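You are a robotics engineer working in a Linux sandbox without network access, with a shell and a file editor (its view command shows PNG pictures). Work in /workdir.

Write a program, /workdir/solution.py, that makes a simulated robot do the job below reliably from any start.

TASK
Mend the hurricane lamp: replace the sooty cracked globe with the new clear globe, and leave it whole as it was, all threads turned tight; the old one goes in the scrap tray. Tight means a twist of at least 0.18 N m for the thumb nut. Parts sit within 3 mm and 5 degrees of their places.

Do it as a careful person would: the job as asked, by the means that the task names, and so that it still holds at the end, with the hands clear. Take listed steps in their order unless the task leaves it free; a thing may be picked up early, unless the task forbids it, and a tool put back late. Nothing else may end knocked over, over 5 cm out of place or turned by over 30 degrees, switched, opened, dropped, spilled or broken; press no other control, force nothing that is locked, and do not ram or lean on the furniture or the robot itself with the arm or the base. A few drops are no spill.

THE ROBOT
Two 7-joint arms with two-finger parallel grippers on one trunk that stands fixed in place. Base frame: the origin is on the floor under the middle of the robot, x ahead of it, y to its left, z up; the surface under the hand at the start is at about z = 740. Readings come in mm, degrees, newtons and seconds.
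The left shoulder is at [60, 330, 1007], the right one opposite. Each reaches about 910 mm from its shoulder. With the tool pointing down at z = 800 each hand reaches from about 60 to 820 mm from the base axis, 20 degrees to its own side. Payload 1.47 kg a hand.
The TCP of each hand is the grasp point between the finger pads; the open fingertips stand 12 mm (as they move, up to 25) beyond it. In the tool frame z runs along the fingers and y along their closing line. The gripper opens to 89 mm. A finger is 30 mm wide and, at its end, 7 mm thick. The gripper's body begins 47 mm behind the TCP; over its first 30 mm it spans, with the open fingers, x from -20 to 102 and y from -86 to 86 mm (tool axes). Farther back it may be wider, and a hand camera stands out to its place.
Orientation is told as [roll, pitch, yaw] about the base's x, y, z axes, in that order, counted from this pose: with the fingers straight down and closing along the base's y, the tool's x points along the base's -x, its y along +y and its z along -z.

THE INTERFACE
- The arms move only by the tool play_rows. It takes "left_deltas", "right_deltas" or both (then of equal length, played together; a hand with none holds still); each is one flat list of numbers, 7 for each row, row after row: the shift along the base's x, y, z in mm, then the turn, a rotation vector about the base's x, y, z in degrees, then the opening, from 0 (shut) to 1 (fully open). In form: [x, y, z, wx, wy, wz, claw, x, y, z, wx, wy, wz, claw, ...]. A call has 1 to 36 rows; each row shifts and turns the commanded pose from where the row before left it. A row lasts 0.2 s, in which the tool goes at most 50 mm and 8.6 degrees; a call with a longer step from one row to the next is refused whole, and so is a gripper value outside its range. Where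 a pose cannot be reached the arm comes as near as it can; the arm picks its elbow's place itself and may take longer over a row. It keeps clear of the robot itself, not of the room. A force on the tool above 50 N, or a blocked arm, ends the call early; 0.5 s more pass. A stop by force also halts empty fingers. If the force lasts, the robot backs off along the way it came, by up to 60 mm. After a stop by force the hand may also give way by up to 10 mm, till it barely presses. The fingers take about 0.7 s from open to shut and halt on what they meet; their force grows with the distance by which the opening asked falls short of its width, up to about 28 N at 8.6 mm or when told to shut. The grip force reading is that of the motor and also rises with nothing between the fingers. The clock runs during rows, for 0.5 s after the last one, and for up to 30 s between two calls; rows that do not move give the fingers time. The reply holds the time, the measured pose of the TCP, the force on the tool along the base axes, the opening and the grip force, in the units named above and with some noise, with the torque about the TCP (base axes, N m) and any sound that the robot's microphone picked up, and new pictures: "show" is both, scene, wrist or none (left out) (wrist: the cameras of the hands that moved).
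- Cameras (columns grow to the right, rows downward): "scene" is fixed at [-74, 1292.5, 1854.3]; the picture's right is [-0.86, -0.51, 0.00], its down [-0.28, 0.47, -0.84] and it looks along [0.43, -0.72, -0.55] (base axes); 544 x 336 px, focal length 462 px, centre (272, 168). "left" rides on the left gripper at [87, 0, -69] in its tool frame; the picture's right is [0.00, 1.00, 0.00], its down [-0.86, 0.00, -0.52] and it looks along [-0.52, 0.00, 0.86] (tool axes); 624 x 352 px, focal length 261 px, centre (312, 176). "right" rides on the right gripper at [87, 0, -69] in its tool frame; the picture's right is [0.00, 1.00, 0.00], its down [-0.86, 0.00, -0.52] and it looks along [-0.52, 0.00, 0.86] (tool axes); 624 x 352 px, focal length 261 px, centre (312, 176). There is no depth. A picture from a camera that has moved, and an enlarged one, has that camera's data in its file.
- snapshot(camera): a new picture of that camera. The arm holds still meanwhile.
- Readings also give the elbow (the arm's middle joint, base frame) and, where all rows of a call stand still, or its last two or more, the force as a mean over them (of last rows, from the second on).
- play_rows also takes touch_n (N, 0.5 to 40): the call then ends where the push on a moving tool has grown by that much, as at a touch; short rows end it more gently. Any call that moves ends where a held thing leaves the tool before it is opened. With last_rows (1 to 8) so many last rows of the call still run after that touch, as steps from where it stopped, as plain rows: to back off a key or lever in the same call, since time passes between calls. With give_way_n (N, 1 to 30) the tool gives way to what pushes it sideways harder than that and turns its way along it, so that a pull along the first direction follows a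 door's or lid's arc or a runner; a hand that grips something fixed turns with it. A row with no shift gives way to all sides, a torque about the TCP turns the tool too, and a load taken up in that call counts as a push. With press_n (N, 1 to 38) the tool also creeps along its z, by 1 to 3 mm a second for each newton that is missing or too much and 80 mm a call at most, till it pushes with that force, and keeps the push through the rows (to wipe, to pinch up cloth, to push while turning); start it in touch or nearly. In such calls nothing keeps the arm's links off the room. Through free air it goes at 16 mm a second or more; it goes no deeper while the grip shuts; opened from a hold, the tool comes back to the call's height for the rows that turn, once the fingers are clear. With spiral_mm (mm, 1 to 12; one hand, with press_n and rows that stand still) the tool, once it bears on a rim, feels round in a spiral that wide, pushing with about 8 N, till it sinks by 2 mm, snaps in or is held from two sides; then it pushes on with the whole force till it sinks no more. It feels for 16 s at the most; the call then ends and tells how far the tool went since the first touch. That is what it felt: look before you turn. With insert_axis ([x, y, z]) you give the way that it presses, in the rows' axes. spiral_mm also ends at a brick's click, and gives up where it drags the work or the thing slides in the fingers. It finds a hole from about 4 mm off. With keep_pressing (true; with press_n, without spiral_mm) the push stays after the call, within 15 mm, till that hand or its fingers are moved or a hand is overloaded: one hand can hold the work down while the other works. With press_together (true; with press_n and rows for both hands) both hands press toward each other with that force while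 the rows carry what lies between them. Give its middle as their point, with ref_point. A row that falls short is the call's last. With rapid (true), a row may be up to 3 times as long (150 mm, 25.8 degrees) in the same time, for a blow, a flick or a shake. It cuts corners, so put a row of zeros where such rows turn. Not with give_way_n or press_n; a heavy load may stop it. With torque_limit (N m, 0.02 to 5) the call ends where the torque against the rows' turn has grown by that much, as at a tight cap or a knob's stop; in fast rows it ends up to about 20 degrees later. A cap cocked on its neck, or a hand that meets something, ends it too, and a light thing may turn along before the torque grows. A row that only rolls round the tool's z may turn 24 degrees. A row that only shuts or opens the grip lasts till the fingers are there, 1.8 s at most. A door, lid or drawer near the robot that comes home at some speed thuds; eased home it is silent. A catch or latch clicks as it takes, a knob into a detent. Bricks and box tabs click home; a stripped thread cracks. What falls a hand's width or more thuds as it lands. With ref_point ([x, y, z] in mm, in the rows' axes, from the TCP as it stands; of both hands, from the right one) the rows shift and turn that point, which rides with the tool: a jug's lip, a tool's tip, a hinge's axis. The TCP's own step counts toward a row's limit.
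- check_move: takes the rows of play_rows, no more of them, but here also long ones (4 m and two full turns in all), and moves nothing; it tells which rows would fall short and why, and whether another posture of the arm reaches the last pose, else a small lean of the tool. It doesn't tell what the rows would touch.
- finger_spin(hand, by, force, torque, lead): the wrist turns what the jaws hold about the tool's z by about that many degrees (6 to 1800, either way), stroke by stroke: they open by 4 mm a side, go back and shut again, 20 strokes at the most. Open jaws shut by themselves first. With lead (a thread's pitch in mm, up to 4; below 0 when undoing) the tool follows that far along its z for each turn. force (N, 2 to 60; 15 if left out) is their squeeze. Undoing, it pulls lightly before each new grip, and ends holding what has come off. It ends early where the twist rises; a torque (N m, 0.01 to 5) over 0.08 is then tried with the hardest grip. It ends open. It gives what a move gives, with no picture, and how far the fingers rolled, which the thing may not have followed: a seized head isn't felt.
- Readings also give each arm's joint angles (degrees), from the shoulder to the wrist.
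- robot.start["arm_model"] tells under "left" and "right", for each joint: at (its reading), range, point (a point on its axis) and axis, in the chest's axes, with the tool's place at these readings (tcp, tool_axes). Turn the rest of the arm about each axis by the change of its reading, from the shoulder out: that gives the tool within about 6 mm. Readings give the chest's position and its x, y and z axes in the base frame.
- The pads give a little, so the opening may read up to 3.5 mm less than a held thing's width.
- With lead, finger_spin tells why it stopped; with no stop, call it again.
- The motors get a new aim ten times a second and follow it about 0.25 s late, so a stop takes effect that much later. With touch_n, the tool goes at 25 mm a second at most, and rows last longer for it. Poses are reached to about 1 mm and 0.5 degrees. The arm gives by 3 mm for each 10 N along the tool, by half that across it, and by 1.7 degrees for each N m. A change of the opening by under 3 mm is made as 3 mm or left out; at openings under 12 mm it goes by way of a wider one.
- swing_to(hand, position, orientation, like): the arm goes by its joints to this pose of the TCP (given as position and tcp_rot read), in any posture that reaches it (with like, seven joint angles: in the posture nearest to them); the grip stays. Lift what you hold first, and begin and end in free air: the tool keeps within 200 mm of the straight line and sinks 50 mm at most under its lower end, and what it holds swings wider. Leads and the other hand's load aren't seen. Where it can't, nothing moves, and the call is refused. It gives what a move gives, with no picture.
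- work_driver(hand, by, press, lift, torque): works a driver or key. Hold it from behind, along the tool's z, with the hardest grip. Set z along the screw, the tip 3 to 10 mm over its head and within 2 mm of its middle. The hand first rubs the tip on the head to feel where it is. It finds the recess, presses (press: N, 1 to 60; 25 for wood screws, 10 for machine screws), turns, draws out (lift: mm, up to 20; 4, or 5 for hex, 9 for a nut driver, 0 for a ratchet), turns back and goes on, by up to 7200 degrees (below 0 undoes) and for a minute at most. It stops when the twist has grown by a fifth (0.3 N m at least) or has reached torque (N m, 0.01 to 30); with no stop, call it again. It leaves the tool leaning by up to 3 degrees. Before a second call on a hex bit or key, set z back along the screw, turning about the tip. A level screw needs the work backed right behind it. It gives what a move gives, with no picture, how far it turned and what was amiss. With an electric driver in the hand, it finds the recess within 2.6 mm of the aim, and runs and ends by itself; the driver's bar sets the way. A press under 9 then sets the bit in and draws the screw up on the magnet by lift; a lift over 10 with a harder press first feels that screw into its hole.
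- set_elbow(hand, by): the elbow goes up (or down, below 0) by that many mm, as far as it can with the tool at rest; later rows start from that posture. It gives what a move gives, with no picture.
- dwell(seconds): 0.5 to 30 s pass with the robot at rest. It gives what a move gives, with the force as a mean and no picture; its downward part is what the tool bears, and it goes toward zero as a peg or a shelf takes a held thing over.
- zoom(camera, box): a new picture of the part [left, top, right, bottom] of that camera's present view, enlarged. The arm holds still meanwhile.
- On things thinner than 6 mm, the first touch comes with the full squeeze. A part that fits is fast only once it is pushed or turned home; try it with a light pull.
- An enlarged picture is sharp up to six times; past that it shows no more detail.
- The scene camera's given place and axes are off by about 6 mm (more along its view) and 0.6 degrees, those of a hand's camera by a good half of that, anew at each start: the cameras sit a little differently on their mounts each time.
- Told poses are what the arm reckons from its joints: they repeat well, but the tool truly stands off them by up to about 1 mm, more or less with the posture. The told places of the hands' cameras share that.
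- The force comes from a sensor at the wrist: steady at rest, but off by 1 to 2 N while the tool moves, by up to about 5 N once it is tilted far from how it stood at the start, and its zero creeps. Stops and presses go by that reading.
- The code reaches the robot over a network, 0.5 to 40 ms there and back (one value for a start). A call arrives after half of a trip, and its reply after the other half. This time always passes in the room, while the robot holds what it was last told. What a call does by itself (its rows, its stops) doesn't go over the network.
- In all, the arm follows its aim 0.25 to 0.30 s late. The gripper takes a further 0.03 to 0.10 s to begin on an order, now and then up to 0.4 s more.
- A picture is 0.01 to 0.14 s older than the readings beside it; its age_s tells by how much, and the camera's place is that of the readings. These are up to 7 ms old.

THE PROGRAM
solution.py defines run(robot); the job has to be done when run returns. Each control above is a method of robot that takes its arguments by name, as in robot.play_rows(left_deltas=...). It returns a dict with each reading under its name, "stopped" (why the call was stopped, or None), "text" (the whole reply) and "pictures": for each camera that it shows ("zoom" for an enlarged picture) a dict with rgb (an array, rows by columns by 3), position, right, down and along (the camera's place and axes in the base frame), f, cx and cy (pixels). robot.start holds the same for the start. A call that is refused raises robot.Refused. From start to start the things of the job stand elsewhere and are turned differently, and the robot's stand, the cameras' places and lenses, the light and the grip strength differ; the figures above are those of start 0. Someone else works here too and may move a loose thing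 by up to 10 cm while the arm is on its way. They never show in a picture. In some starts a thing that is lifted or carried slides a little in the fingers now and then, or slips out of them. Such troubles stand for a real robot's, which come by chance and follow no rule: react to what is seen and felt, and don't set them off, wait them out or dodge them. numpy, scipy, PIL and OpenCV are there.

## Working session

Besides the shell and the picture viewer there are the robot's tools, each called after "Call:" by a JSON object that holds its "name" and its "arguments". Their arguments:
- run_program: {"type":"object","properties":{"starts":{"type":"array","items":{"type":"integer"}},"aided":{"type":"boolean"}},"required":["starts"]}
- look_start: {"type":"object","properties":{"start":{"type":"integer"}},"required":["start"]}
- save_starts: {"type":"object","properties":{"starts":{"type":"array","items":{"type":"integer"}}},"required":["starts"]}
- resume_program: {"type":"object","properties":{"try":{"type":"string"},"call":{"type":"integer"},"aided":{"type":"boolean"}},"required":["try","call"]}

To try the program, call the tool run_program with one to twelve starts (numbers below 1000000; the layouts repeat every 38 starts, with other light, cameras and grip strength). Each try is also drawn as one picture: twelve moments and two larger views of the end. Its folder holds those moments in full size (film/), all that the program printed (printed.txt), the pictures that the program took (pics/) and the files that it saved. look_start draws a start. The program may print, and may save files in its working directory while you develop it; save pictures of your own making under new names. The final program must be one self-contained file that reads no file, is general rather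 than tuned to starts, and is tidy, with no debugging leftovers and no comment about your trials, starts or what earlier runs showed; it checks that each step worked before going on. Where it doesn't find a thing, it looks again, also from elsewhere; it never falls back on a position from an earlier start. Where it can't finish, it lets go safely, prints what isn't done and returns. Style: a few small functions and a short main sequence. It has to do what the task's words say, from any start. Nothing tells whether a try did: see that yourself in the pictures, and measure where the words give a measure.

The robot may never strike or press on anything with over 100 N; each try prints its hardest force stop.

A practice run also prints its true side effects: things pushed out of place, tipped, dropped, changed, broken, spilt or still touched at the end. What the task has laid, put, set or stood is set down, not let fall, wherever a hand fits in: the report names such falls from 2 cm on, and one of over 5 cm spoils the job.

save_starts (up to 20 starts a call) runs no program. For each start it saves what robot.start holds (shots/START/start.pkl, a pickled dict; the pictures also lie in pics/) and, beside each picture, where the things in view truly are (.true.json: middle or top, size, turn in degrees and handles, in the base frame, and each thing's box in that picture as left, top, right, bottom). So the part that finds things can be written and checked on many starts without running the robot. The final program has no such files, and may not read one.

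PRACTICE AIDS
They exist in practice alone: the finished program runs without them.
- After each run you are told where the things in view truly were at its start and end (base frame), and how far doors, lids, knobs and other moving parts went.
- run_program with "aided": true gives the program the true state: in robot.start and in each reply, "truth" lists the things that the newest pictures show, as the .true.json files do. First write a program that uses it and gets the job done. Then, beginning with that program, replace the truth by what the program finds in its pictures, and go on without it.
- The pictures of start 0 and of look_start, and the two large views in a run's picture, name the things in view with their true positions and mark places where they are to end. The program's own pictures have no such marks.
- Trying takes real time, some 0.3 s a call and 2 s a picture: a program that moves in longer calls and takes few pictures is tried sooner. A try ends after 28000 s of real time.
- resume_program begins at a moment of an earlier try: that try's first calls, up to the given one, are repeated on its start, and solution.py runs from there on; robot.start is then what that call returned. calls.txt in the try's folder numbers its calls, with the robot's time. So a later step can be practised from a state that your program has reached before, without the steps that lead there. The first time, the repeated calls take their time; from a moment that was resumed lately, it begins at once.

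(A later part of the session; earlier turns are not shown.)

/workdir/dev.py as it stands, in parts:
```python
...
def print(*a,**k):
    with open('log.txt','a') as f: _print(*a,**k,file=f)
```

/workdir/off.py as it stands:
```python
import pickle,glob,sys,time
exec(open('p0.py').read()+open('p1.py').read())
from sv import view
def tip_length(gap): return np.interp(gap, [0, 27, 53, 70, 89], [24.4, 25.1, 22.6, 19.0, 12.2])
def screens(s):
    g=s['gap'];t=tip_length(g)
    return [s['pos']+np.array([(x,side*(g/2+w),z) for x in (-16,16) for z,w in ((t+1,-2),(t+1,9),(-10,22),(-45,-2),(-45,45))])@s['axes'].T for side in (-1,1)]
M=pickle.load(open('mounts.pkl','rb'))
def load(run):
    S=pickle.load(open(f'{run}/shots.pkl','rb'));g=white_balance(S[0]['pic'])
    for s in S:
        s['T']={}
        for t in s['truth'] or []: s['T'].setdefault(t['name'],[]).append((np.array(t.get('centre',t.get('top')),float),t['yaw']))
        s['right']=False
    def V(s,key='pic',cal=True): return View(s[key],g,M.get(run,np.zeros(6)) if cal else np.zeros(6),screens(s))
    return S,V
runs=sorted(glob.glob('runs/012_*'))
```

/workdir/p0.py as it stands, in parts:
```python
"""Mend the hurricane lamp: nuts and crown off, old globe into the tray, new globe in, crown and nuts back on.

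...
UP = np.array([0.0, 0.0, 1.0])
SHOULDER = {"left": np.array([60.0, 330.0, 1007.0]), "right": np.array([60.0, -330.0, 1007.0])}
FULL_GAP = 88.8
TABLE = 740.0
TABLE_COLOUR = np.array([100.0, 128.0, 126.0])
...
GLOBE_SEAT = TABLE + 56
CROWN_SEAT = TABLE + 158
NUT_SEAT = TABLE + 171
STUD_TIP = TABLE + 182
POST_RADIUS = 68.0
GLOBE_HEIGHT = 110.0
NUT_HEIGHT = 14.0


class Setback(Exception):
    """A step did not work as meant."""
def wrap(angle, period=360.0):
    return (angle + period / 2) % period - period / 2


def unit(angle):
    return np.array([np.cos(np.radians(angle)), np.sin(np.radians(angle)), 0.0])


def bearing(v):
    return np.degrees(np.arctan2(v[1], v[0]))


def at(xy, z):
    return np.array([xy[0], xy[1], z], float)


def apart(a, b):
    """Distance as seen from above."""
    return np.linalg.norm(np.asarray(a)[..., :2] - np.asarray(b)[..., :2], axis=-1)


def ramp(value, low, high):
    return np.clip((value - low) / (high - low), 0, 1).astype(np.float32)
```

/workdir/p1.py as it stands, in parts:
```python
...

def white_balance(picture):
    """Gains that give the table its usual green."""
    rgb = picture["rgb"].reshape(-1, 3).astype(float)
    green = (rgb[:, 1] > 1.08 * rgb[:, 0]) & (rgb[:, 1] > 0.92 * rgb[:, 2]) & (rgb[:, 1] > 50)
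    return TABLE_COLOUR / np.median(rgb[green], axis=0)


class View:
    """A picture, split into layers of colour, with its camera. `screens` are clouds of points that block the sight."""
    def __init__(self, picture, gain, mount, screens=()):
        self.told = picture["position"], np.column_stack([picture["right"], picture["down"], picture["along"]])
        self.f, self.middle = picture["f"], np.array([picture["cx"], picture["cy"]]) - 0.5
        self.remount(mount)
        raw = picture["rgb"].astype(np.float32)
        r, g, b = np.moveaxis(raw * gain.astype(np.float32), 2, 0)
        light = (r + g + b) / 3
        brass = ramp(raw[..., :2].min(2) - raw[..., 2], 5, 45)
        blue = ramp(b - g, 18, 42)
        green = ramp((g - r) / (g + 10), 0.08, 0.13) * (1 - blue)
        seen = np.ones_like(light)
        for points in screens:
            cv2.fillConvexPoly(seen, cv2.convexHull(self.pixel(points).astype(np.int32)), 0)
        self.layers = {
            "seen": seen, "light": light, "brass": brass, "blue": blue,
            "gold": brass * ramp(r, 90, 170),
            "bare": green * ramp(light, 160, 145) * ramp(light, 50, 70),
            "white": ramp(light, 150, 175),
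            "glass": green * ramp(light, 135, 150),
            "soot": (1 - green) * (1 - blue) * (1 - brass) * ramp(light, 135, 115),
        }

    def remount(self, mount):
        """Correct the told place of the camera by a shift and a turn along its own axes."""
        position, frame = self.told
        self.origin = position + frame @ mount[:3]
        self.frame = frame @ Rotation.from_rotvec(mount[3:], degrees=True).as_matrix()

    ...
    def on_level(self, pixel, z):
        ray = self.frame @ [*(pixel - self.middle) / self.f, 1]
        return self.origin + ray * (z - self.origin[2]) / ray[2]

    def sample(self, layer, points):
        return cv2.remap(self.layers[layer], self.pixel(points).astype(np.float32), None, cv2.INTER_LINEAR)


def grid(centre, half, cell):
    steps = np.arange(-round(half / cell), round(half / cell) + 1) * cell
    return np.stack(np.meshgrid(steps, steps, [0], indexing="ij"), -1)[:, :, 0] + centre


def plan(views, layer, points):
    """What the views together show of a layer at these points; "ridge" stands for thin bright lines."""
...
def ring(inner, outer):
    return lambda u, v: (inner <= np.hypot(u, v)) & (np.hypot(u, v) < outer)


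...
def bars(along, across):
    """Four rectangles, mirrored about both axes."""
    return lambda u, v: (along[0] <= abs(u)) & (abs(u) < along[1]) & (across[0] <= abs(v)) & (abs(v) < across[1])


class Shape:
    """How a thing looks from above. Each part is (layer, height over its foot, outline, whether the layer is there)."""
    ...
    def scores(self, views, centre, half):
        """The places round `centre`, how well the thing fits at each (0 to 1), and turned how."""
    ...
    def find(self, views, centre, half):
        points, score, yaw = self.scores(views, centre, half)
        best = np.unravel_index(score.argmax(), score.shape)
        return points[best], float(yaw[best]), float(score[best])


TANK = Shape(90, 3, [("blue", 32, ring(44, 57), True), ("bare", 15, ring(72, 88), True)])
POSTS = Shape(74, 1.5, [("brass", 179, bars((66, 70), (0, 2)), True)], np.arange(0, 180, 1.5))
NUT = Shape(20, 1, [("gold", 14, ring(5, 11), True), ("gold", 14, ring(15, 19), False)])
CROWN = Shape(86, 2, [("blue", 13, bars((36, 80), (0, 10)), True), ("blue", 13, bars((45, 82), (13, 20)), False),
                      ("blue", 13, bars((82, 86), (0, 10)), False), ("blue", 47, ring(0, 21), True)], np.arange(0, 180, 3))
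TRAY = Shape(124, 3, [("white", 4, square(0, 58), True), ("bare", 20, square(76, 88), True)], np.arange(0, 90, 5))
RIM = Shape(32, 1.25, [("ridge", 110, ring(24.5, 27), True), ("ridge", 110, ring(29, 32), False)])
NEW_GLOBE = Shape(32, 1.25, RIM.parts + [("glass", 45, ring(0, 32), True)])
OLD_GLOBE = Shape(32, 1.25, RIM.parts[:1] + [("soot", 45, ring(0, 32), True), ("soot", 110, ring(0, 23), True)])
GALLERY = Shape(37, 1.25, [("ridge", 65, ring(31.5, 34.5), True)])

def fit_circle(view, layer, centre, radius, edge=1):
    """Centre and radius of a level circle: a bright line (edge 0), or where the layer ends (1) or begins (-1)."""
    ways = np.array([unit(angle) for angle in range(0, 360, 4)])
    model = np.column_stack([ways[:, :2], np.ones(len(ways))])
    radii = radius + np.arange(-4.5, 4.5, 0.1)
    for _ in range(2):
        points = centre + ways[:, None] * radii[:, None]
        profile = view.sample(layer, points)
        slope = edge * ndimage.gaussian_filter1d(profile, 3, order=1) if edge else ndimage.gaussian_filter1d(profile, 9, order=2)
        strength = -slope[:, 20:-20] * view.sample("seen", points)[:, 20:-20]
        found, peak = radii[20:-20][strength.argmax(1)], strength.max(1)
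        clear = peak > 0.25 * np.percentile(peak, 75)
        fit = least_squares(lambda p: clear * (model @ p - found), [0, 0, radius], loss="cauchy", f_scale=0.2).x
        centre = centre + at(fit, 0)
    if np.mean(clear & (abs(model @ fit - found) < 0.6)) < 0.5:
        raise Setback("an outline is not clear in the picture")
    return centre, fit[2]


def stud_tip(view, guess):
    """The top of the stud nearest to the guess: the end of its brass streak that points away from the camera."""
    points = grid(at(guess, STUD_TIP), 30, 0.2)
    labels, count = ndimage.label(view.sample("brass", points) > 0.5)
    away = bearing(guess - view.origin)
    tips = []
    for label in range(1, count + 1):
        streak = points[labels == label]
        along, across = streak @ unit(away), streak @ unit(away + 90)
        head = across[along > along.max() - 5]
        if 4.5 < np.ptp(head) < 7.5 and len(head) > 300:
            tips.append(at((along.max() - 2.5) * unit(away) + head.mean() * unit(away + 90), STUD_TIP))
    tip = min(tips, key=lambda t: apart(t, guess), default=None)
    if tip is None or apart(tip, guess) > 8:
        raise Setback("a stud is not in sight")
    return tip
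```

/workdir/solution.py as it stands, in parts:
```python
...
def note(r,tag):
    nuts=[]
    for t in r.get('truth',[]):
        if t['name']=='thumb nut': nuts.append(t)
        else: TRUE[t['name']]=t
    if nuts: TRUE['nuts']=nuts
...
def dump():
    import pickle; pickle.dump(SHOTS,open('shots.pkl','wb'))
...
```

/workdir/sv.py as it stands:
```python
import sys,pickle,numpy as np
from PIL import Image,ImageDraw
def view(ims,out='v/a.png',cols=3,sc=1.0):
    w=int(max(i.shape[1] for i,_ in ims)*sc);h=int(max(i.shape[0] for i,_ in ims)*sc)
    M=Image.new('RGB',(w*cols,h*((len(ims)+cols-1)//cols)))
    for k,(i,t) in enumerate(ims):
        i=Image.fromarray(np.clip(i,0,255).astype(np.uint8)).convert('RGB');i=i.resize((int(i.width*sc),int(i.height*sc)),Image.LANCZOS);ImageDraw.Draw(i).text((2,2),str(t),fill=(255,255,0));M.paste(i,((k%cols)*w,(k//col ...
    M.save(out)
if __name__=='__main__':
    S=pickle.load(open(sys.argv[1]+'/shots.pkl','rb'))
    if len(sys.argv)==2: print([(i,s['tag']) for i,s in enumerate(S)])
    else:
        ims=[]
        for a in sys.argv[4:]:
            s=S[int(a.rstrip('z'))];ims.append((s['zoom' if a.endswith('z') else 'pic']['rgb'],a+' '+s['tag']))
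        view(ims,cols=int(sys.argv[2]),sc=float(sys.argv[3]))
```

View /workdir/v/a.png

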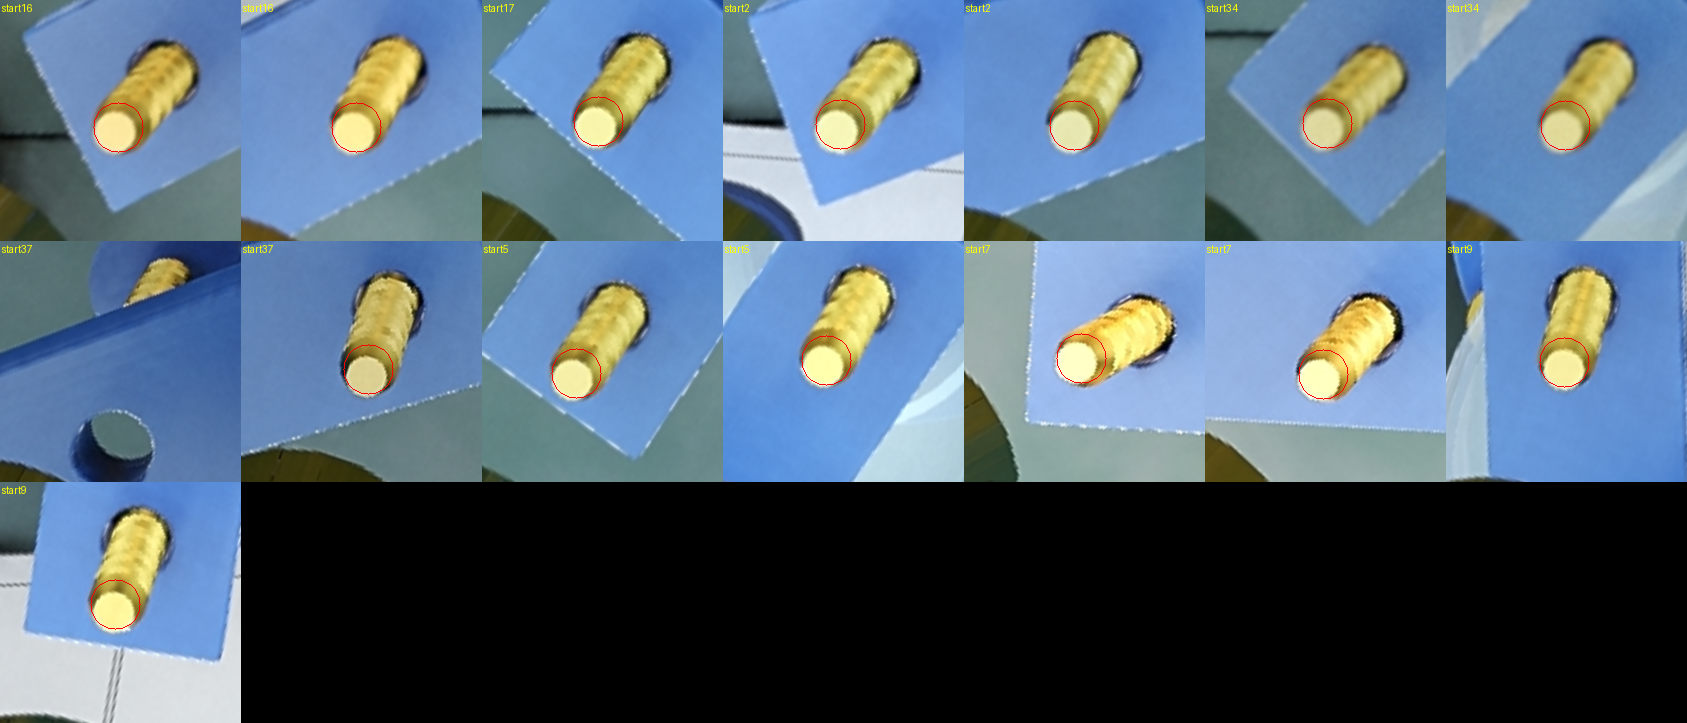

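```bash
cd /workdir && python - <<'E'
import pickle,numpy as np
z=[]
for s in range(38):
    d=pickle.load(open(f'shots/{s}/start.pkl','rb'));z.append([*d['left_position'],*d['right_position'],*d['left_tcp_rot'],*d['right_tcp_rot']])
z=np.array(z);print(z.min(0),z.max(0),sep='\n')
E
grep -h -o '"name": "leaflet"[^}]*}' -r shots/9/pics/*.true.json | head -3; python - <<'E'
import json
for s in (9,7,2):
  for t in json.load(open(f'/workdir/shots/{s}/pics/000_scene.true.json'))['things']:
    if 'leaf' in t['name'] or 'tray' in t['name'] or 'tank' in t['name']: print(s,{k:v for k,v in t.items() if k!='box'})
E
grep -h -i "stopped\|touch\|torque_limit" runs/011_start1/log.txt | cut -c1-330 | sed 's/.*J \[/J [/' | sort | uniq | head -20
cat > t.py <<'E'
from off import *
ims=[]
for run in runs:
    S,V=load(run);vs=[V(S[0]),V(S[1])]
    P=grid(np.array([560,200,TABLE]),440,2)
    free=np.max([v.sample('bare',P)*v.sample('seen',P)*ramp(v.sample('light',P),70,90) for v in vs],0)
    ims.append((free[::-1,::-1]*255,run))
view(ims,cols=4)
E
python t.py
```

```text
[ 2.8600e+02  1.3160e+02  1.0815e+03  3.1720e+02 -2.4330e+02  1.0818e+03
 -2.0000e-01 -2.0000e-01 -3.0000e-01 -1.0000e-01 -1.0000e-01 -2.0000e-01]
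[4.2640e+02 6.5510e+02 1.1892e+03 4.9550e+02 2.7500e+01 1.1887e+03
 2.0000e-01 1.0000e-01 2.0000e-01 1.0000e-01 1.0000e-01 2.0000e-01]
9 {'name': 'lamp tank', 'centre': [670.0, 351.0, 831.0], 'size': [154.0, 128.0, 182.0], 'yaw': -178.0, 'tilt': 0, 'foot_top_z': [740.0, 922.0]}
9 {'name': 'scrap tray', 'top': [726.0, 186.0, 744.0], 'size': [134.0, 134.0], 'yaw': 88.0}
7 {'name': 'lamp tank', 'centre': [398.0, 123.0, 831.0], 'size': [154.0, 128.0, 182.0], 'yaw': -94.0, 'tilt': 0, 'foot_top_z': [740.0, 922.0]}
7 {'name': 'scrap tray', 'top': [646.0, -149.0, 744.0], 'size': [134.0, 134.0], 'yaw': -89.0}
7 {'name': 'scrap tray', 'centre': [646.0, -149.0, 752.0], 'size': [140.0, 140.0, 25.0], 'yaw': -89.0, 'tilt': 0, 'foot_top_z': [740.0, 765.0]}
2 {'name': 'lamp tank', 'centre': [584.0, 201.0, 831.0], 'size': [154.0, 128.0, 182.0], 'yaw': -71.0, 'tilt': 0, 'foot_top_z': [740.0, 922.0]}
2 {'name': 'scrap tray', 'top': [522.0, -14.0, 744.0], 'size': [134.0, 134.0], 'yaw': -103.0}
2 {'name': 'scrap tray', 'centre': [522.0, -14.0, 752.0], 'size': [140.0, 140.0, 25.0], 'yaw': -103.0, 'tilt': 0, 'foot_top_z': [740.0, 765.0]}grep: runs/011_start1/log.txt: No such file or directory
```

View /workdir/v/a.png

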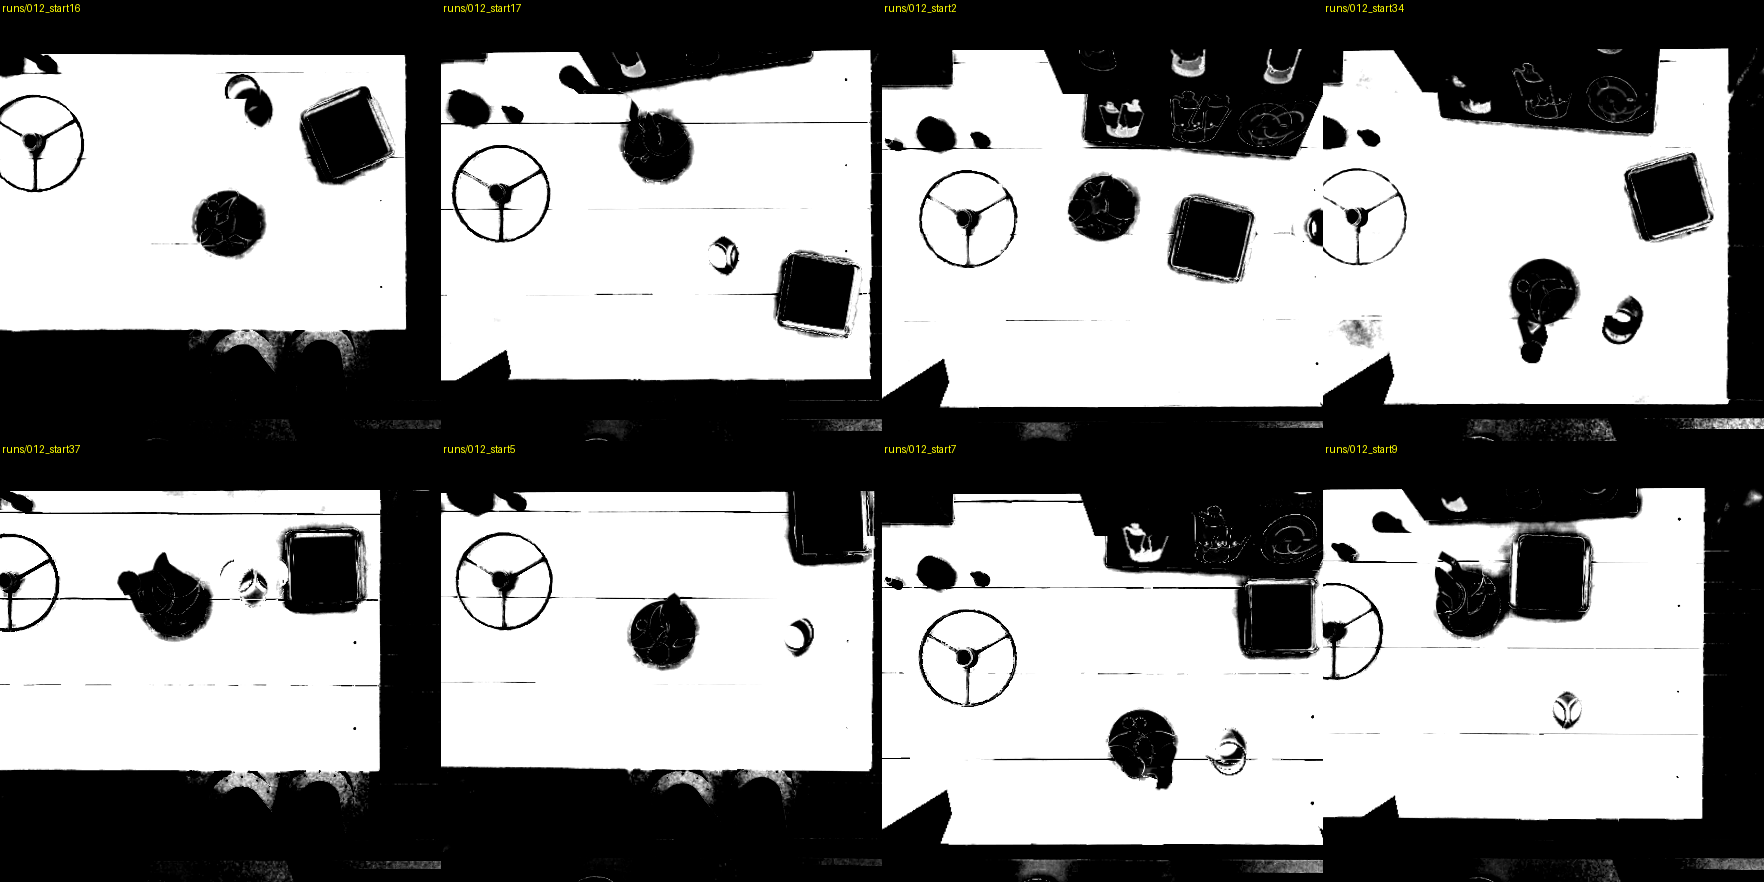

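```bash
cd /workdir && cat runs/01[012]*/printed.txt runs/012*/log.txt 2>/dev/null | grep -o '\] [a-zA-Z].*$' | sed 's/[0-9.]\+/N/g' | cut -c1-220 | sort | uniq -c | sort -rn | head -20; ls runs/012_start17; sed -n 1,5p runs/012_start17/calls.txt | cut -c1-200
```

```text
      5 ] F [N, N, N] T [-N, N, N] gap N N J [N, N, -N, N, N, N, N]
      3 ] F [N, N, N] T [N, N, N] gap N N J [N, N, -N, N, N, N, N] stopped in row N (left hand): the force on the tool changed by as much as was asked; the commanded pose now lies on the 
      3 ] F [N, N, N] T [-N, N, -N] gap N N J [N, N, -N, N, N, N, N]
      3 ] F [N, N, N] T [-N, N, -N] gap N N J [N, N, -N, N, N, N, -N]
      3 ] F [N, N, N] T [-N, N, -N] gap N N J [N, -N, N, N, -N, N, N]
      3 ] F [N, N, -N] T [N, N, N] gap N N J [N, N, -N, N, N, N, N]
      3 ] F [N, -N, N] T [N, N, N] gap N N J [N, -N, N, N, N, N, -N]
      3 ] F [-N, -N, N] T [N, -N, N] gap N N J [N, N, -N, N, N, N, -N]
      2 ] F [N, N, N] T [N, N, N] gap N N J [N, N, -N, N, N, N, -N]
      2 ] F [N, N, N] T [N, -N, N] gap N N J [N, N, -N, N, N, N, -N] stopped in row N (left hand): the force on the tool changed by as much as was asked; the commanded pose now lies on the
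      2 ] F [N, N, N] T [-N, N, N] gap N N J [N, N, N, N, -N, N, N]
      2 ] F [N, N, N] T [-N, N, N] gap N N J [N, N, -N, N, N, N, N] stopped in row N (left hand): the force on the tool changed by as much as was asked; the commanded pose now lies on the 
      2 ] F [N, N, N] T [-N, N, N] gap N N J [N, N, -N, N, N, N, N] stopped in row N (left hand): the force on the tool changed by as much as was asked; the commanded pose now lies on the
      2 ] F [N, N, N] T [-N, N, N] gap N N J [N, N, -N, N, N, N, -N] stopped in row N (left hand): the force on the tool changed by as much as was asked; the commanded pose now lies on the
      2 ] F [N, N, N] T [-N, N, N] gap N N J [-N, N, -N, N, N, N, N]
      2 ] F [N, N, N] T [-N, N, -N] gap N N J [N, N, -N, N, N, N, N] stopped in row N (left hand): the force on the tool changed by as much as was asked; the commanded pose now lies on the 
      2 ] F [N, N, N] T [-N, N, -N] gap N N J [N, N, -N, N, N, N, -N] stopped in row N (left hand): the force on the tool changed by as much as was asked; the commanded pose now lies on the
      2 ] F [N, N, -N] T [-N, N, -N] gap N N J [N, N, -N, N, N, N, N]
      2 ] F [N, N, -N] T [-N, -N, N] gap N N J [-N, N, N, N, -N, N, N]
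      2 ] F [N, -N, N] T [N, N, N] gap N N J [N, N, N, N, -N, N, N]
calls.txt
film
film.png
log.txt
pics
printed.txt
shots.pkl
solution.py
1 3.7 s swing_to
2 7.1 s swing_to
3 7.2 s snapshot
4 9.9 s play_rows
5 10.0 s snapshot
```

```bash
cd /workdir && cat runs/*/printed.txt runs/*/log.txt 2>/dev/null | grep -o -i 'stopped[^$]*$\|heard.*$' | sed 's/[0-9.]\+/N/g' | cut -c1-260 | sort | uniq -c | sort -rn | head -20; grep -h -A3 -B12 "keep_pressing" runs/0*/solution.py | tail -60
```

```text
     37 stopped in row N (left hand): the force on the tool changed by as much as was asked; the commanded pose now lies on the 
     28 stopped in row N (left hand): the force on the tool changed by as much as was asked; the commanded pose now lies on the
      9 heard: thudtime_s: N']
      4 stopped in row N (right hand): the force on the tool changed by as much as was asked; the commanded pose now lies on th
      4 stopped in row N (left hand): the torque grew by the amount asked; the commanded pose is now the measured one
      4 stopped in row N (left hand): the force on the tool changed by as much as was asked; the commanded pose now lies on the row's line, as far along as the tool got left joints allow a turn about the tool's z of: [N, -N] stopped in row N (left hand): the force on 
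      1 stopped': None, 'text': 'N times; it has an f, cx and cy of its own', 'N times; it has an f, cx and cy of its own': '', 'truth': [{'name': 'lamp tank', 'centre': [N, N, N], 'size': [N, N, N], 'yaw': -N, 'tilt': N, 'foot_top_z': [N, N]}, {'name': 'clear globe',
      1 stopped in row N (left hand): the held thing left the tool; the commanded pose is now the measured one
      1 stopped in row N (left hand): the force on the tool changed by as much as was asked; the commanded pose now lies on the row's line, as far along as the tool got
      1 heard: thud stopped in row N (left hand): the held thing left the tool; the commanded pose is now the measured one
      1 heard: thud
def run(robot):
    L=Arm(robot,'left');R=Arm(robot,'right');note(robot.start,'')
    L.stance=np.array([bearing(L.axes[:,0]),0,0]);R.stance=np.array([-20.,0,0]);L.claw=0.42
    note(robot.snapshot(camera='scene'),'')
    lamp=C('lamp tank');yaw=TRUE['lamp tank']['yaw']
    az=R.outward(lamp)
    side=min([yaw+45+90*k for k in range(4)],key=lambda a:abs(wrap(a-az-180)))
    print(az,wrap(side))
    st=(az,50,90);zt=axes_of(*st)[:,2]
    tip=at(lamp+52*unit(side),800)
    R.grip(0);R.move(tip-150*zt+50*UP,st);show(R,'pre');R.move(tip-60*zt);R.move(tip-24*zt,step=8);show(R)
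    R.move(R.aim-35*UP,step=2,touch_n=3);show(R,'touch')
    R.move(press_n=12,insert_axis=[0,0,-1],keep_pressing=True,rest=3);show(R,'press')
    note(robot.zoom(camera='scene',box=[150,120,330,260]),'');tr('lamp tank')
    for i,n in enumerate([np.array(t['centre'],float) for t in TRUE['nuts']]):
        L.move(at(n,1000));L.move(at(n,975),(L.outward(n)+150,0,0));L.move(at(n,939),step=8)
```

```bash
cd /workdir && python - <<'E'
s=open('p0.py').read()
s=s.replace('NUT_HEIGHT = 14.0\n','NUT_HEIGHT = 14.0\nLOOSE_NUT = NUT_SEAT + 6\nTIGHT = 0.18\n')
open('p0.py','w').write(s)
s=open('p1.py').read()
s=s.replace('''"bare": green * ramp(light, 160, 145) * ramp(light, 50, 70),''','''"bare": green * ramp(light, 165, 150) * ramp(light, 65, 85),''')
s=s.replace('''    radii = radius + np.arange(-4.5, 4.5, 0.1)
''','''    radii = radius + np.arange(-2 - min(2.5, radius / 3), 2 + min(2.5, radius / 3), 0.1)
''')
s=s.replace('along.max() - 2.5','along.max() - 2.1')
s=s.replace('''def white_balance(picture):
    """Gains that give the table its usual green."""''','''def white_balance(picture, otherwise):
    """Gains that give the table its usual green, if the picture shows enough of it."""''')
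s=s.replace('''    return TABLE_COLOUR / np.median(rgb[green], axis=0)''','''    return TABLE_COLOUR / np.median(rgb[green], axis=0) if green.mean() > 0.2 else otherwise''')
s=s.replace('''GALLERY = Shape(37, 1.25, [("ridge", 65, ring(31.5, 34.5), True)])''','''GALLERY = Shape(58, 1.25, [("ridge", 65, ring(31, 34), True), ("blue", 32, ring(46, 57), True)])''')
s=s.replace('''POSTS = Shape(74, 1.5, [("brass", 179, bars((66, 70), (0, 2)), True)], np.arange(0, 180, 1.5))''','''POSTS = Shape(74, 1.5, [("brass", 179, bars((66, 70), (0, 2)), True)], np.arange(0, 180, 1.5))
NUTS = Shape(82, 1.5, [("gold", 185, lambda u, v: ring(5, 12)(abs(u) - POST_RADIUS, v), True)], np.arange(0, 180, 1.5))''')
open('p1.py','w').write(s)
E
cat > p2.py <<'E'

# ---------------------------------------------------------------- moving

def axes_of(stance):
    """Tool axes for (heading, lean, spin): the fingers lean out along the heading, the side that the camera is on unless spun."""
    heading, lean, spin = stance
    return Rotation.from_euler("ZYZ", [heading, -lean, spin], degrees=True).as_matrix() @ np.diag([1.0, -1.0, -1.0])


def tip_length(gap):
    """How far the fingertips stand beyond the TCP."""
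    return np.interp(gap, [0, 27, 53, 70, 89], [24.4, 25.1, 22.6, 19.0, 12.2])


def hand_balls(gap):
    """Balls (x, y, z, radius), in the tool frame, that stand for the fingers, knuckles, camera and wrist."""
    side = gap / 2
    half = [(x, side + 3.5, z, 4) for x in (-11, 0, 11) for z in (tip_length(gap) - 4, 6)]
    half += [(-6, side + 9, -16, 10), (6, side + 9, -16, 10), (0, side + 22, -55, 20), (84, 28, -69, 19)]
    middle = [(84, 0, -69, 19), (48, 0, -75, 28)] + [(0, 0, z, 46) for z in (-95, -145, -195, -247)]
    return np.array(half + [(x, -y, z, r) for x, y, z, r in half] + middle)


class Hand:
    """One arm. `aim` and `stance` are the pose that it is told to hold; `load` is the part that it carries."""

    def __init__(self, robot, side):
        self.robot, self.side, self.sign = robot, side, 1 if side == "left" else -1
        self.claw, self.load, self.stance = 1.0, None, None
        self.gain, self.mount = white_balance(robot.start["pictures"][side], np.ones(3)), np.zeros(6)
        self.read(robot.start)
        self.aim, self.aim_axes = self.pos, self.axes

    def read(self, reply):
        self.pos, self.force, torque, turn, self.gap = (
            np.array(reply[f"{self.side}_{name}"], float)
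            for name in ("position", "contact_force", "wrist_torque", "tcp_rot", "finger_gap"))
        self.axes = Rotation.from_euler("xyz", turn, degrees=True).as_matrix() @ np.diag([-1.0, 1.0, -1.0])
        self.twist = torque[2]

    def call(self, control, **arguments):
        try:
            return getattr(self.robot, control)(**arguments)
        except self.robot.Refused as refusal:
            raise Setback(f"the robot refused: {refusal}")

    def view(self, picture):
        side, tip = self.gap / 2, tip_length(self.gap) + 1
        finger = np.array([(x, side + y, z) for x in (-15, 15) for y, z in ((0, tip), (8, tip), (0, -45), (40, -45))])
        return View(picture, self.gain, self.mount, [self.pos + finger * [1, y, 1] @ self.axes.T for y in (-1, 1)])

    def look(self):
        picture = self.call("snapshot", camera=self.side)["pictures"][self.side]
        self.gain = white_balance(picture, self.gain)
        return self.view(picture)

    def zoom(self, view, points, margin):
        """An enlarged picture of these points; `view` is a look from where the hand is now."""
        corners = np.array([(x, y, 0) for x in (-margin, margin) for y in (-margin, margin)])
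        pixels = view.pixel(np.reshape(points, (-1, 1, 3)) + corners).reshape(-1, 2)
        box = np.clip([pixels.min(0), pixels.max(0)], 0, 2 * view.middle + 1)
        return self.view(self.call("zoom", camera=self.side, box=box.ravel().tolist())["pictures"]["zoom"])

    def outward(self, point):
        return bearing(point - SHOULDER[self.side])

    def facing(self, point, swivel=0.0, lean=0.0):
        """The stance at this point with the wrist turned by `swivel` from the middle of its range."""
        return np.array([self.outward(point) + swivel, lean, 0.0])

    def spare_reach(self, point, stance):
        along = axes_of(stance)[:, 2]
        wrist = point - 247 * along - SHOULDER[self.side]
        across = wrist - (wrist @ along) * along
        return 647 - np.linalg.norm(wrist - 76 * across / np.linalg.norm(across))

    def within_reach(self, point, stance):
        while self.spare_reach(point, stance) < 2 and apart(point, SHOULDER[self.side]) > 200:
            point = point - 2 * unit(self.outward(point))
        return point

    def swing(self, point, stance):
        point, axes = np.array(point, float), axes_of(stance)
        angles = Rotation.from_matrix(axes @ np.diag([-1.0, 1.0, -1.0])).as_euler("xyz", degrees=True)
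        posture = [-self.sign * float(self.outward(point)), -10, 0, 100, 0, 70, 0]
        self.read(self.call("swing_to", hand=self.side, position=point.tolist(), orientation=angles.tolist(), like=posture))
        self.aim, self.aim_axes, self.stance = point, axes, np.array(stance, float)

    def play(self, rows, point, stance, **options):
        """Play the rows that lead to this pose; False if a touch or a torque that was asked for ended them."""
        for first in range(0, len(rows), 36):
            flat = [float(value) for row in rows[first:first + 36] for value in row]
            reply = self.call("play_rows", **{self.side + "_deltas": flat}, **options)
            self.read(reply)
            if reply["stopped"]:
                break
        stop = reply["stopped"] or ""
        self.aim, self.aim_axes = point, axes_of(stance)
        if stop:
            passed = np.linspace(self.stance, stance, 200)
            stance = max(passed, key=lambda s: np.sum(axes_of(s) * self.axes))
            self.aim_axes = axes_of(stance) if "row's line" in stop else self.axes
        self.stance = stance
        if stop or "press_n" in options or np.linalg.norm(self.force) < 3:
            self.aim = np.clip(point, self.pos - 0.5, self.pos + 0.5)
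        if self.load and (self.gap < self.load.width - 8 or "left the tool" in stop):
            name, self.load.lost, self.load = self.load.name, True, None
            raise Setback(f"the {name} slipped out of the fingers")
        if stop and "asked" not in stop:
            raise Setback(stop)
        if not stop and "press_n" not in options and np.linalg.norm(self.pos - point) > 8:
            raise Setback(f"the {self.side} hand fell short")
        return not stop

    def move(self, point, stance=None, step=30.0, turn=7.0, rest=0, **options):
        stance = self.stance if stance is None else np.array(stance, float)
        count = int(np.ceil(max(1, np.linalg.norm(point - self.aim) / step, abs(stance - self.stance).sum() / turn)))
        axes = [self.aim_axes] + [axes_of(s) for s in np.linspace(self.stance, stance, count + 1)[1:]]
        turns = [Rotation.from_matrix(new @ old.T).as_rotvec(degrees=True) for old, new in zip(axes, axes[1:])]
        rows = [[*(point - self.aim) / count, *turn, self.claw] for turn in turns]
        return self.play(rows + [[0] * 6 + [self.claw]] * rest, point, stance, **options)

    def roll(self, angle, rise=0.0, turn=24.0, rest=0, **options):
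        """Turn the upright tool about its own axis, counterclockwise as seen from above."""
        if not np.allclose(self.aim_axes, axes_of(self.stance)):
            self.move(self.aim)
        count = int(np.ceil(max(1, abs(angle) / turn)))
        rows = [[0, 0, rise / count, 0, 0, angle / count, self.claw]] * count + [[0] * 6 + [self.claw]] * rest
        return self.play(rows, self.aim + rise * UP, self.stance + [angle, 0, 0], **options)

    def swivel_to(self, swivel):
        self.roll(self.outward(self.aim) + swivel - self.stance[0])

    def settle(self, point):
        """Go to the point, and make good what the arm is then seen to miss it by."""
        self.move(point, step=10)
        for _ in range(3):
            if apart(self.pos, point) > 0.25:
                self.move(self.aim + at(point - self.pos, 0))

    def creep(self, point):
        """Approach gently; nothing should be in the way."""
        if not self.move(point, step=5, touch_n=6):
            raise Setback("something is in the way of the fingers")

    def lower(self, point, slack=3.0):
        """Go down until something bears the hand, and tell how far above the point that is."""
        for _ in range(3):
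            self.move(point - 6 * UP, step=1.2, touch_n=3)
            if self.pos[2] - point[2] < slack:
                break
        return self.pos[2] - point[2]

    def open(self, gap):
        self.claw = min(1.0, gap / FULL_GAP)
        self.play([[0] * 6 + [self.claw]], self.aim, self.stance)

    def grasp(self, part):
        self.open(0)
        if abs(self.gap + 1 - part.width) > 4:
            raise Setback(f"the fingers missed the {part.name}")

    def take(self, part):
        """Note how the part sits in the fingers."""
        self.load = part
        self.load_foot = (part.foot - self.pos) @ self.axes
        self.load_balls = np.pad((part.underside() - self.pos) @ self.axes, ((0, 0), (0, 1)))

    def release(self):
        part, self.load = self.load, None
        part.foot = self.pos + self.axes @ self.load_foot
        self.open(part.width + 15)

    def carrying_to(self, foot, stance):
        """Where the TCP is when the load stands at `foot`."""
        return foot - axes_of(stance) @ self.load_foot

    def clearance(self, point, stance, columns, gap=None):
        """The least distance of the hand and its load from the columns (x, y, radius, top)."""
        balls = hand_balls(self.gap if gap is None else gap)
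        if self.load:
            balls = np.vstack([balls, self.load_balls])
        centres = point + balls[:, :3] @ axes_of(stance).T
        beside = apart(centres[:, None], columns) - columns[:, 2]
        above = centres[:, 2:] - columns[:, 3]
        outside = np.hypot(beside.clip(0), above.clip(0)) + np.maximum(beside, above).clip(None, 0)
        return (outside - balls[:, 3:]).min()

E
cat > p3.py <<'E'

# ---------------------------------------------------------------- the things

class Thing:
    """Something on the table. Its bulk is a list of upright cylinders (offset along its yaw, radius, bottom, top)."""

    def __init__(self, name, shape, bulk, width=0.0, hold=0.0, fitted=False):
        self.name, self.shape, self.bulk = name, shape, bulk
        self.width, self.hold = width, hold
        self.foot, self.yaw, self.spot = None, 0.0, None
        self.fitted, self.lost = fitted, False

    def columns(self, foot=None):
        foot = self.foot if foot is None else foot
        return [(*(foot + offset * unit(self.yaw))[:2], radius, foot[2] + top) for offset, radius, _, top in self.bulk]

    def underside(self):
        return np.array([self.foot + offset * unit(self.yaw) + radius * unit(angle) + bottom * UP
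                         for offset, radius, bottom, _ in self.bulk for angle in np.arange(0, 360, 800 / radius)])


LAMP_BULK = [(0, 64, 0, 38), (0, 38, 38, 68), (0, 16, 68, 105), (68, 9, 0, 182), (-68, 9, 0, 182)]
CROWN_BULK = [(0, 34, 0, 30), (0, 23, 30, 72)] + [(offset, 13, 8, 13) for offset in (-68, -46, 46, 68)]
GLOBE_BULK = [(0, 28, 0, 110), (0, 39, 22, 80)]
NUT_BULK = [(0, 13, 0, 14)]

LOOKOUTS = [((430, 330, 1200), 15), ((520, 300, 1200), 40), ((500, 0, 1200), 40), ((420, 20, 1200), 15)]
PARKING = {"left": np.array([330.0, 480.0, 1080.0]), "right": np.array([330.0, -450.0, 1080.0])}
WORKTOP, WORKTOP_SIZE = np.array([560.0, 170.0, TABLE]), 520
HIGH = TABLE + 275


class Bench:
    """The two hands, and what is known of the things before them."""

    def __init__(self, robot):
        self.left, self.right = Hand(robot, "left"), Hand(robot, "right")
        self.lamp = Thing("lamp", TANK, LAMP_BULK)
        self.tray = Thing("scrap tray", TRAY, [(0, 92, 0, 25)])
        self.crown = Thing("crown", CROWN, CROWN_BULK, 44, 49, fitted=True)
        self.old = Thing("old globe", OLD_GLOBE, GLOBE_BULK, 54, 110, fitted=True)
        self.new = Thing("new globe", NEW_GLOBE, GLOBE_BULK, 54, 110)
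        self.nuts = [Thing("thumb nut", NUT, NUT_BULK, 26, 27, fitted=True) for _ in range(2)]
        self.parts = [self.crown, self.old, self.new, *self.nuts]
        self.views, self.first_views, self.steadied = [], None, False

    def post(self, nut):
        """The foot of the post that this nut belongs on."""
        return self.lamp.foot + POST_RADIUS * unit(self.lamp.yaw + 180 * self.nuts.index(nut))

    def seat(self, part):
        if part in self.nuts:
            return at(self.post(part), NUT_SEAT)
        return at(self.lamp.foot, CROWN_SEAT if part is self.crown else GLOBE_SEAT)

    def place_lamp(self, centre, yaw):
        self.lamp.foot, self.lamp.yaw = at(centre, TABLE), self.lamp.yaw + wrap(yaw - self.lamp.yaw, 180)
        for part in self.parts:
            if part.fitted:
                part.foot, part.yaw = self.seat(part), self.lamp.yaw

    def columns(self, *but):
        things = [self.lamp, self.tray, *self.parts]
        but = [*but, self.left.load, self.right.load]
        return np.array([c for thing in things if thing.foot is not None and thing not in but for c in thing.columns()])


# ---------------------------------------------------------------- getting about

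def travel(bench, hand, point, stance):
    """Go across at the lowest height that clears everything, an empty hand above all things, and then to the point."""
    columns = bench.columns()
    lowest = point[2] if hand.load or apart(point, hand.aim) < 25 else max(point[2], HIGH)
    for height in np.arange(lowest, lowest + 400, 10):
        start, end = hand.within_reach(at(hand.aim, height), hand.stance), hand.within_reach(at(point, height), stance)
        count = int(apart(start, end) / 10 + abs(stance - hand.stance).sum() / 6) + 2
        way = zip(np.linspace(start, end, count), np.linspace(hand.stance, stance, count))
        if all(hand.clearance(p, s, columns) > 9 for p, s in way):
            break
    else:
        raise Setback("there is no free way")
    for goal, pose in ((start, hand.stance), (end, stance), (hand.within_reach(point, stance), stance)):
        if np.linalg.norm(goal - hand.aim) + abs(pose - hand.stance).sum() > 1:
            hand.move(goal, pose, step=18 if hand.load else 35)


def park(bench, hand):
    point = PARKING[hand.side]
    if hand.stance is None:
        hand.swing(point, hand.facing(point))
    elif apart(hand.aim, point) > 5:
        travel(bench, hand, point, hand.facing(point))


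def grip_point(part, foot, stance):
    """Where the TCP takes a part that stands at `foot`."""
    axes = axes_of(stance)
    if part.bulk is GLOBE_BULK:
        return foot + part.hold * UP - 6 * axes[:, 2]
    tip, lean = tip_length(part.width), np.radians(stance[1])
    touch = axes @ [-min(10, stance[1] / 2), 0, tip - 6]
    return at(foot - touch, foot[2] + part.hold - tip + tip * np.cos(lean) + 15 * np.sin(lean))


def best_stance(bench, hand, part, foot, lean, swivels=range(-150, 151, 10)):
    """The stance with this lean that handles the part at `foot` with most room, or None if none will do."""
    columns, rated = bench.columns(part), []
    for swivel in swivels:
        stance = hand.facing(foot, swivel, lean)
        point = grip_point(part, foot, stance)
        if hand.spare_reach(point + (55 if part.bulk is GLOBE_BULK else 15) * UP, stance) > 3:
            load, hand.load = hand.load, None
            room = hand.clearance(point, stance, columns, part.width + 18)
            hand.load = load
            if room > 4:
                rated.append((min(room, 25) - abs(swivel) / 15, stance))
    return max(rated, key=lambda pair: pair[0])[1] if rated else None


def plan_carry(bench, hands, part, target):
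    """The hand that needs the least lean to carry the part to the target, and its stances at both ends."""
    for lean, hand in product(range(0, 61, 4), hands):
        stances = [best_stance(bench, hand, part, foot, lean) for foot in (part.foot, target)]
        if all(stance is not None for stance in stances):
            return hand, *stances
    raise Setback(f"the {part.name} is out of reach")


def free_spot(bench, hand, part):
    """A bare place on the table near the lamp, handy for this hand, and the yaw that the part should have there."""
    points = grid(WORKTOP, WORKTOP_SIZE, 2)
    bare = np.max([view.sample("bare", points) * view.sample("seen", points) for view in bench.views], 0)
    room = 2 * ndimage.distance_transform_edt(ndimage.gaussian_filter(bare, 1) > 0.4)[::5, ::5]
    points = points[::5, ::5]
    for other in [bench.lamp, bench.tray, *bench.parts]:
        if other is not part:
            places = [foot for foot in (other.foot, other.spot) if foot is not None]
            for x, y, radius, _ in [column for foot in places for column in other.columns(foot)]:
                room = np.minimum(room, apart(points, (x, y)) - radius - 15)
    size = max(abs(offset) + radius for offset, radius, _, _ in part.bulk)
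    span = apart(points, SHOULDER[hand.side])
    fit = (room > size + 25) & (span > 290) & (span < 640) & (apart(points, bench.lamp.foot) > 150)
    cost = apart(points, bench.lamp.foot) - 2 * np.minimum(room - size, 70) + 0.3 * span
    for spot in points[fit][np.argsort(cost[fit])][:150]:
        stance = best_stance(bench, hand, part, spot, 0)
        if stance is not None and hand.clearance(grip_point(part, spot, stance), stance, bench.columns(part), 60) > 20:
            return spot
    raise Setback(f"there is no free place for the {part.name}")


# ---------------------------------------------------------------- finding things

def survey(bench):
    """Look over the whole table from several places, and find the lamp."""
    hand, bench.views = bench.left, []
    park(bench, bench.right)
    for point, lean in LOOKOUTS:
        if hand.stance is None:
            hand.swing(point, (0, lean, 0))
        else:
            hand.move(hand.within_reach(at(hand.aim, max(hand.aim[2], HIGH + 50)), hand.stance))
            hand.move(np.array(point, float), (0, lean, 0))
        bench.views.append(hand.look())
    centre, _, score = TANK.find(bench.views, WORKTOP, WORKTOP_SIZE)
    posts = NUTS if all(nut.fitted for nut in bench.nuts) else POSTS
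    centre, yaw, post_score = posts.find(bench.views, centre, 15)
    if score < 0.35 or post_score < 0.2:
        raise Setback("the lamp is not in sight")
    bench.place_lamp(centre, yaw)


def calibrate(bench):
    """Work out how the left camera really sits on its mount, from the two nuts seen from several sides."""
    hand, centre, sightings = bench.left, bench.lamp.foot, []
    near = min((bench.post(nut) for nut in bench.nuts), key=lambda post: apart(post, SHOULDER["left"]))
    side_on = wrap(bench.lamp.yaw + 90 - hand.outward(centre), 180)
    hand.open(40)
    for point, height, swivel in [(centre, 330, side_on), (centre, 275, side_on), (near, 275, 125),
                                  (near, 240, 125), (near, 240, 0), (near, 240, -125), (near, 275, -125)]:
        travel(bench, hand, at(point, TABLE + height), hand.facing(point, swivel))
        view = hand.look()
        for side, nut in zip((1, -1), bench.nuts):
            foot, _, score = NUT.find([view], bench.seat(nut), 20)
            if score > 0.8:
                top, _ = fit_circle(view, "gold", foot + NUT_HEIGHT * UP, 12.6)
                sightings.append((view, side, view.pixel(top), 0.0015 * np.linalg.norm(top - view.origin)))

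    def misfit(guess):
        errors = [guess[:3] / 4, guess[3:6] / 0.35]
        for view, side, pixel, spread in sightings:
            view.remount(guess[:6])
            seen = view.on_level(pixel, NUT_SEAT + NUT_HEIGHT) - side * POST_RADIUS * unit(guess[8])
            errors.append((seen[:2] - guess[6:8]) / spread)
        return np.concatenate(errors)

    fit = least_squares(misfit, [*hand.mount, *centre[:2], bench.lamp.yaw], loss="soft_l1")
    if len(sightings) < 8 or np.sqrt(np.mean(fit.fun ** 2)) > 3:
        raise Setback("the nuts do not stand where the lamp was seen")
    hand.mount = fit.x[:6]
    for view in bench.views:
        view.remount(hand.mount)
    bench.place_lamp(fit.x[6:8], fit.x[8])


def search(bench, thing):
    """Find a loose thing anywhere in the last survey."""
    found = []
    for z in (TABLE, TRAY_FLOOR) if thing in bench.parts else (TABLE,):
        points, score, yaw = thing.shape.scores(bench.views, at(WORKTOP, z), WORKTOP_SIZE)
        if thing in bench.nuts:
            before = NUT.scores(bench.first_views, at(WORKTOP, z), WORKTOP_SIZE)[1]
            score *= ndimage.maximum_filter(before, 15) < 0.15
            other = next(nut for nut in bench.nuts if nut is not thing)
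            score *= (apart(points, bench.lamp.foot) > 70) & (other.lost | (apart(points, other.foot) > 15))
        best = np.unravel_index(score.argmax(), score.shape)
        found.append((score[best], points[best], yaw[best]))
    score, foot, yaw = max(found, key=lambda entry: entry[0])
    if score < 0.3:
        raise Setback(f"the {thing.name} is not in sight")
    in_tray = thing is not bench.tray and apart(foot, bench.tray.foot) < 65
    thing.foot, thing.yaw = at(foot, TRAY_FLOOR if in_tray else TABLE), thing.yaw + wrap(yaw - thing.yaw, 180)
    thing.fitted = thing.lost = False


def still_on_lamp(bench, part):
    seat = bench.seat(part)
    if part in bench.nuts:
        return NUT.find(bench.views, at(seat, LOOSE_NUT), 6)[2] > 0.5
    if part is bench.crown:
        return plan(bench.views, "blue", grid(seat + 47 * UP, 12, 3)).mean() > 0.75
    return RIM.find(bench.views, seat, 8)[2] > 0.45


def take_stock(bench):
    """Find everything that is not on the lamp."""
    bench.first_views = bench.first_views or bench.views
    search(bench, bench.tray)
    for part in sorted(bench.parts, key=lambda p: p.lost):
        if part.lost and still_on_lamp(bench, part):
            part.foot, part.fitted, part.lost = bench.seat(part), True, False
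        elif not part.fitted:
            search(bench, part)


def measure_lamp(bench):
    """Look at both post tops from close by."""
    hand, centre = bench.left, bench.lamp.foot
    travel(bench, hand, at(centre, HIGH), hand.facing(centre, wrap(bench.lamp.yaw + 90 - hand.outward(centre), 180)))
    view = hand.zoom(hand.look(), [at(bench.post(nut), STUD_TIP) for nut in bench.nuts], 35)
    centre, yaw, _ = POSTS.find([view], centre, 12)
    yaw = bench.lamp.yaw + wrap(yaw - bench.lamp.yaw, 180)
    tops = [nut_top(view, at(centre + side * POST_RADIUS * unit(yaw), NUT_SEAT)) if nut.fitted
            else stud_tip(view, centre + side * POST_RADIUS * unit(yaw)) for side, nut in zip((1, -1), bench.nuts)]
    if abs(apart(*tops) - 2 * POST_RADIUS) > 3:
        raise Setback("the lamp is not where it was")
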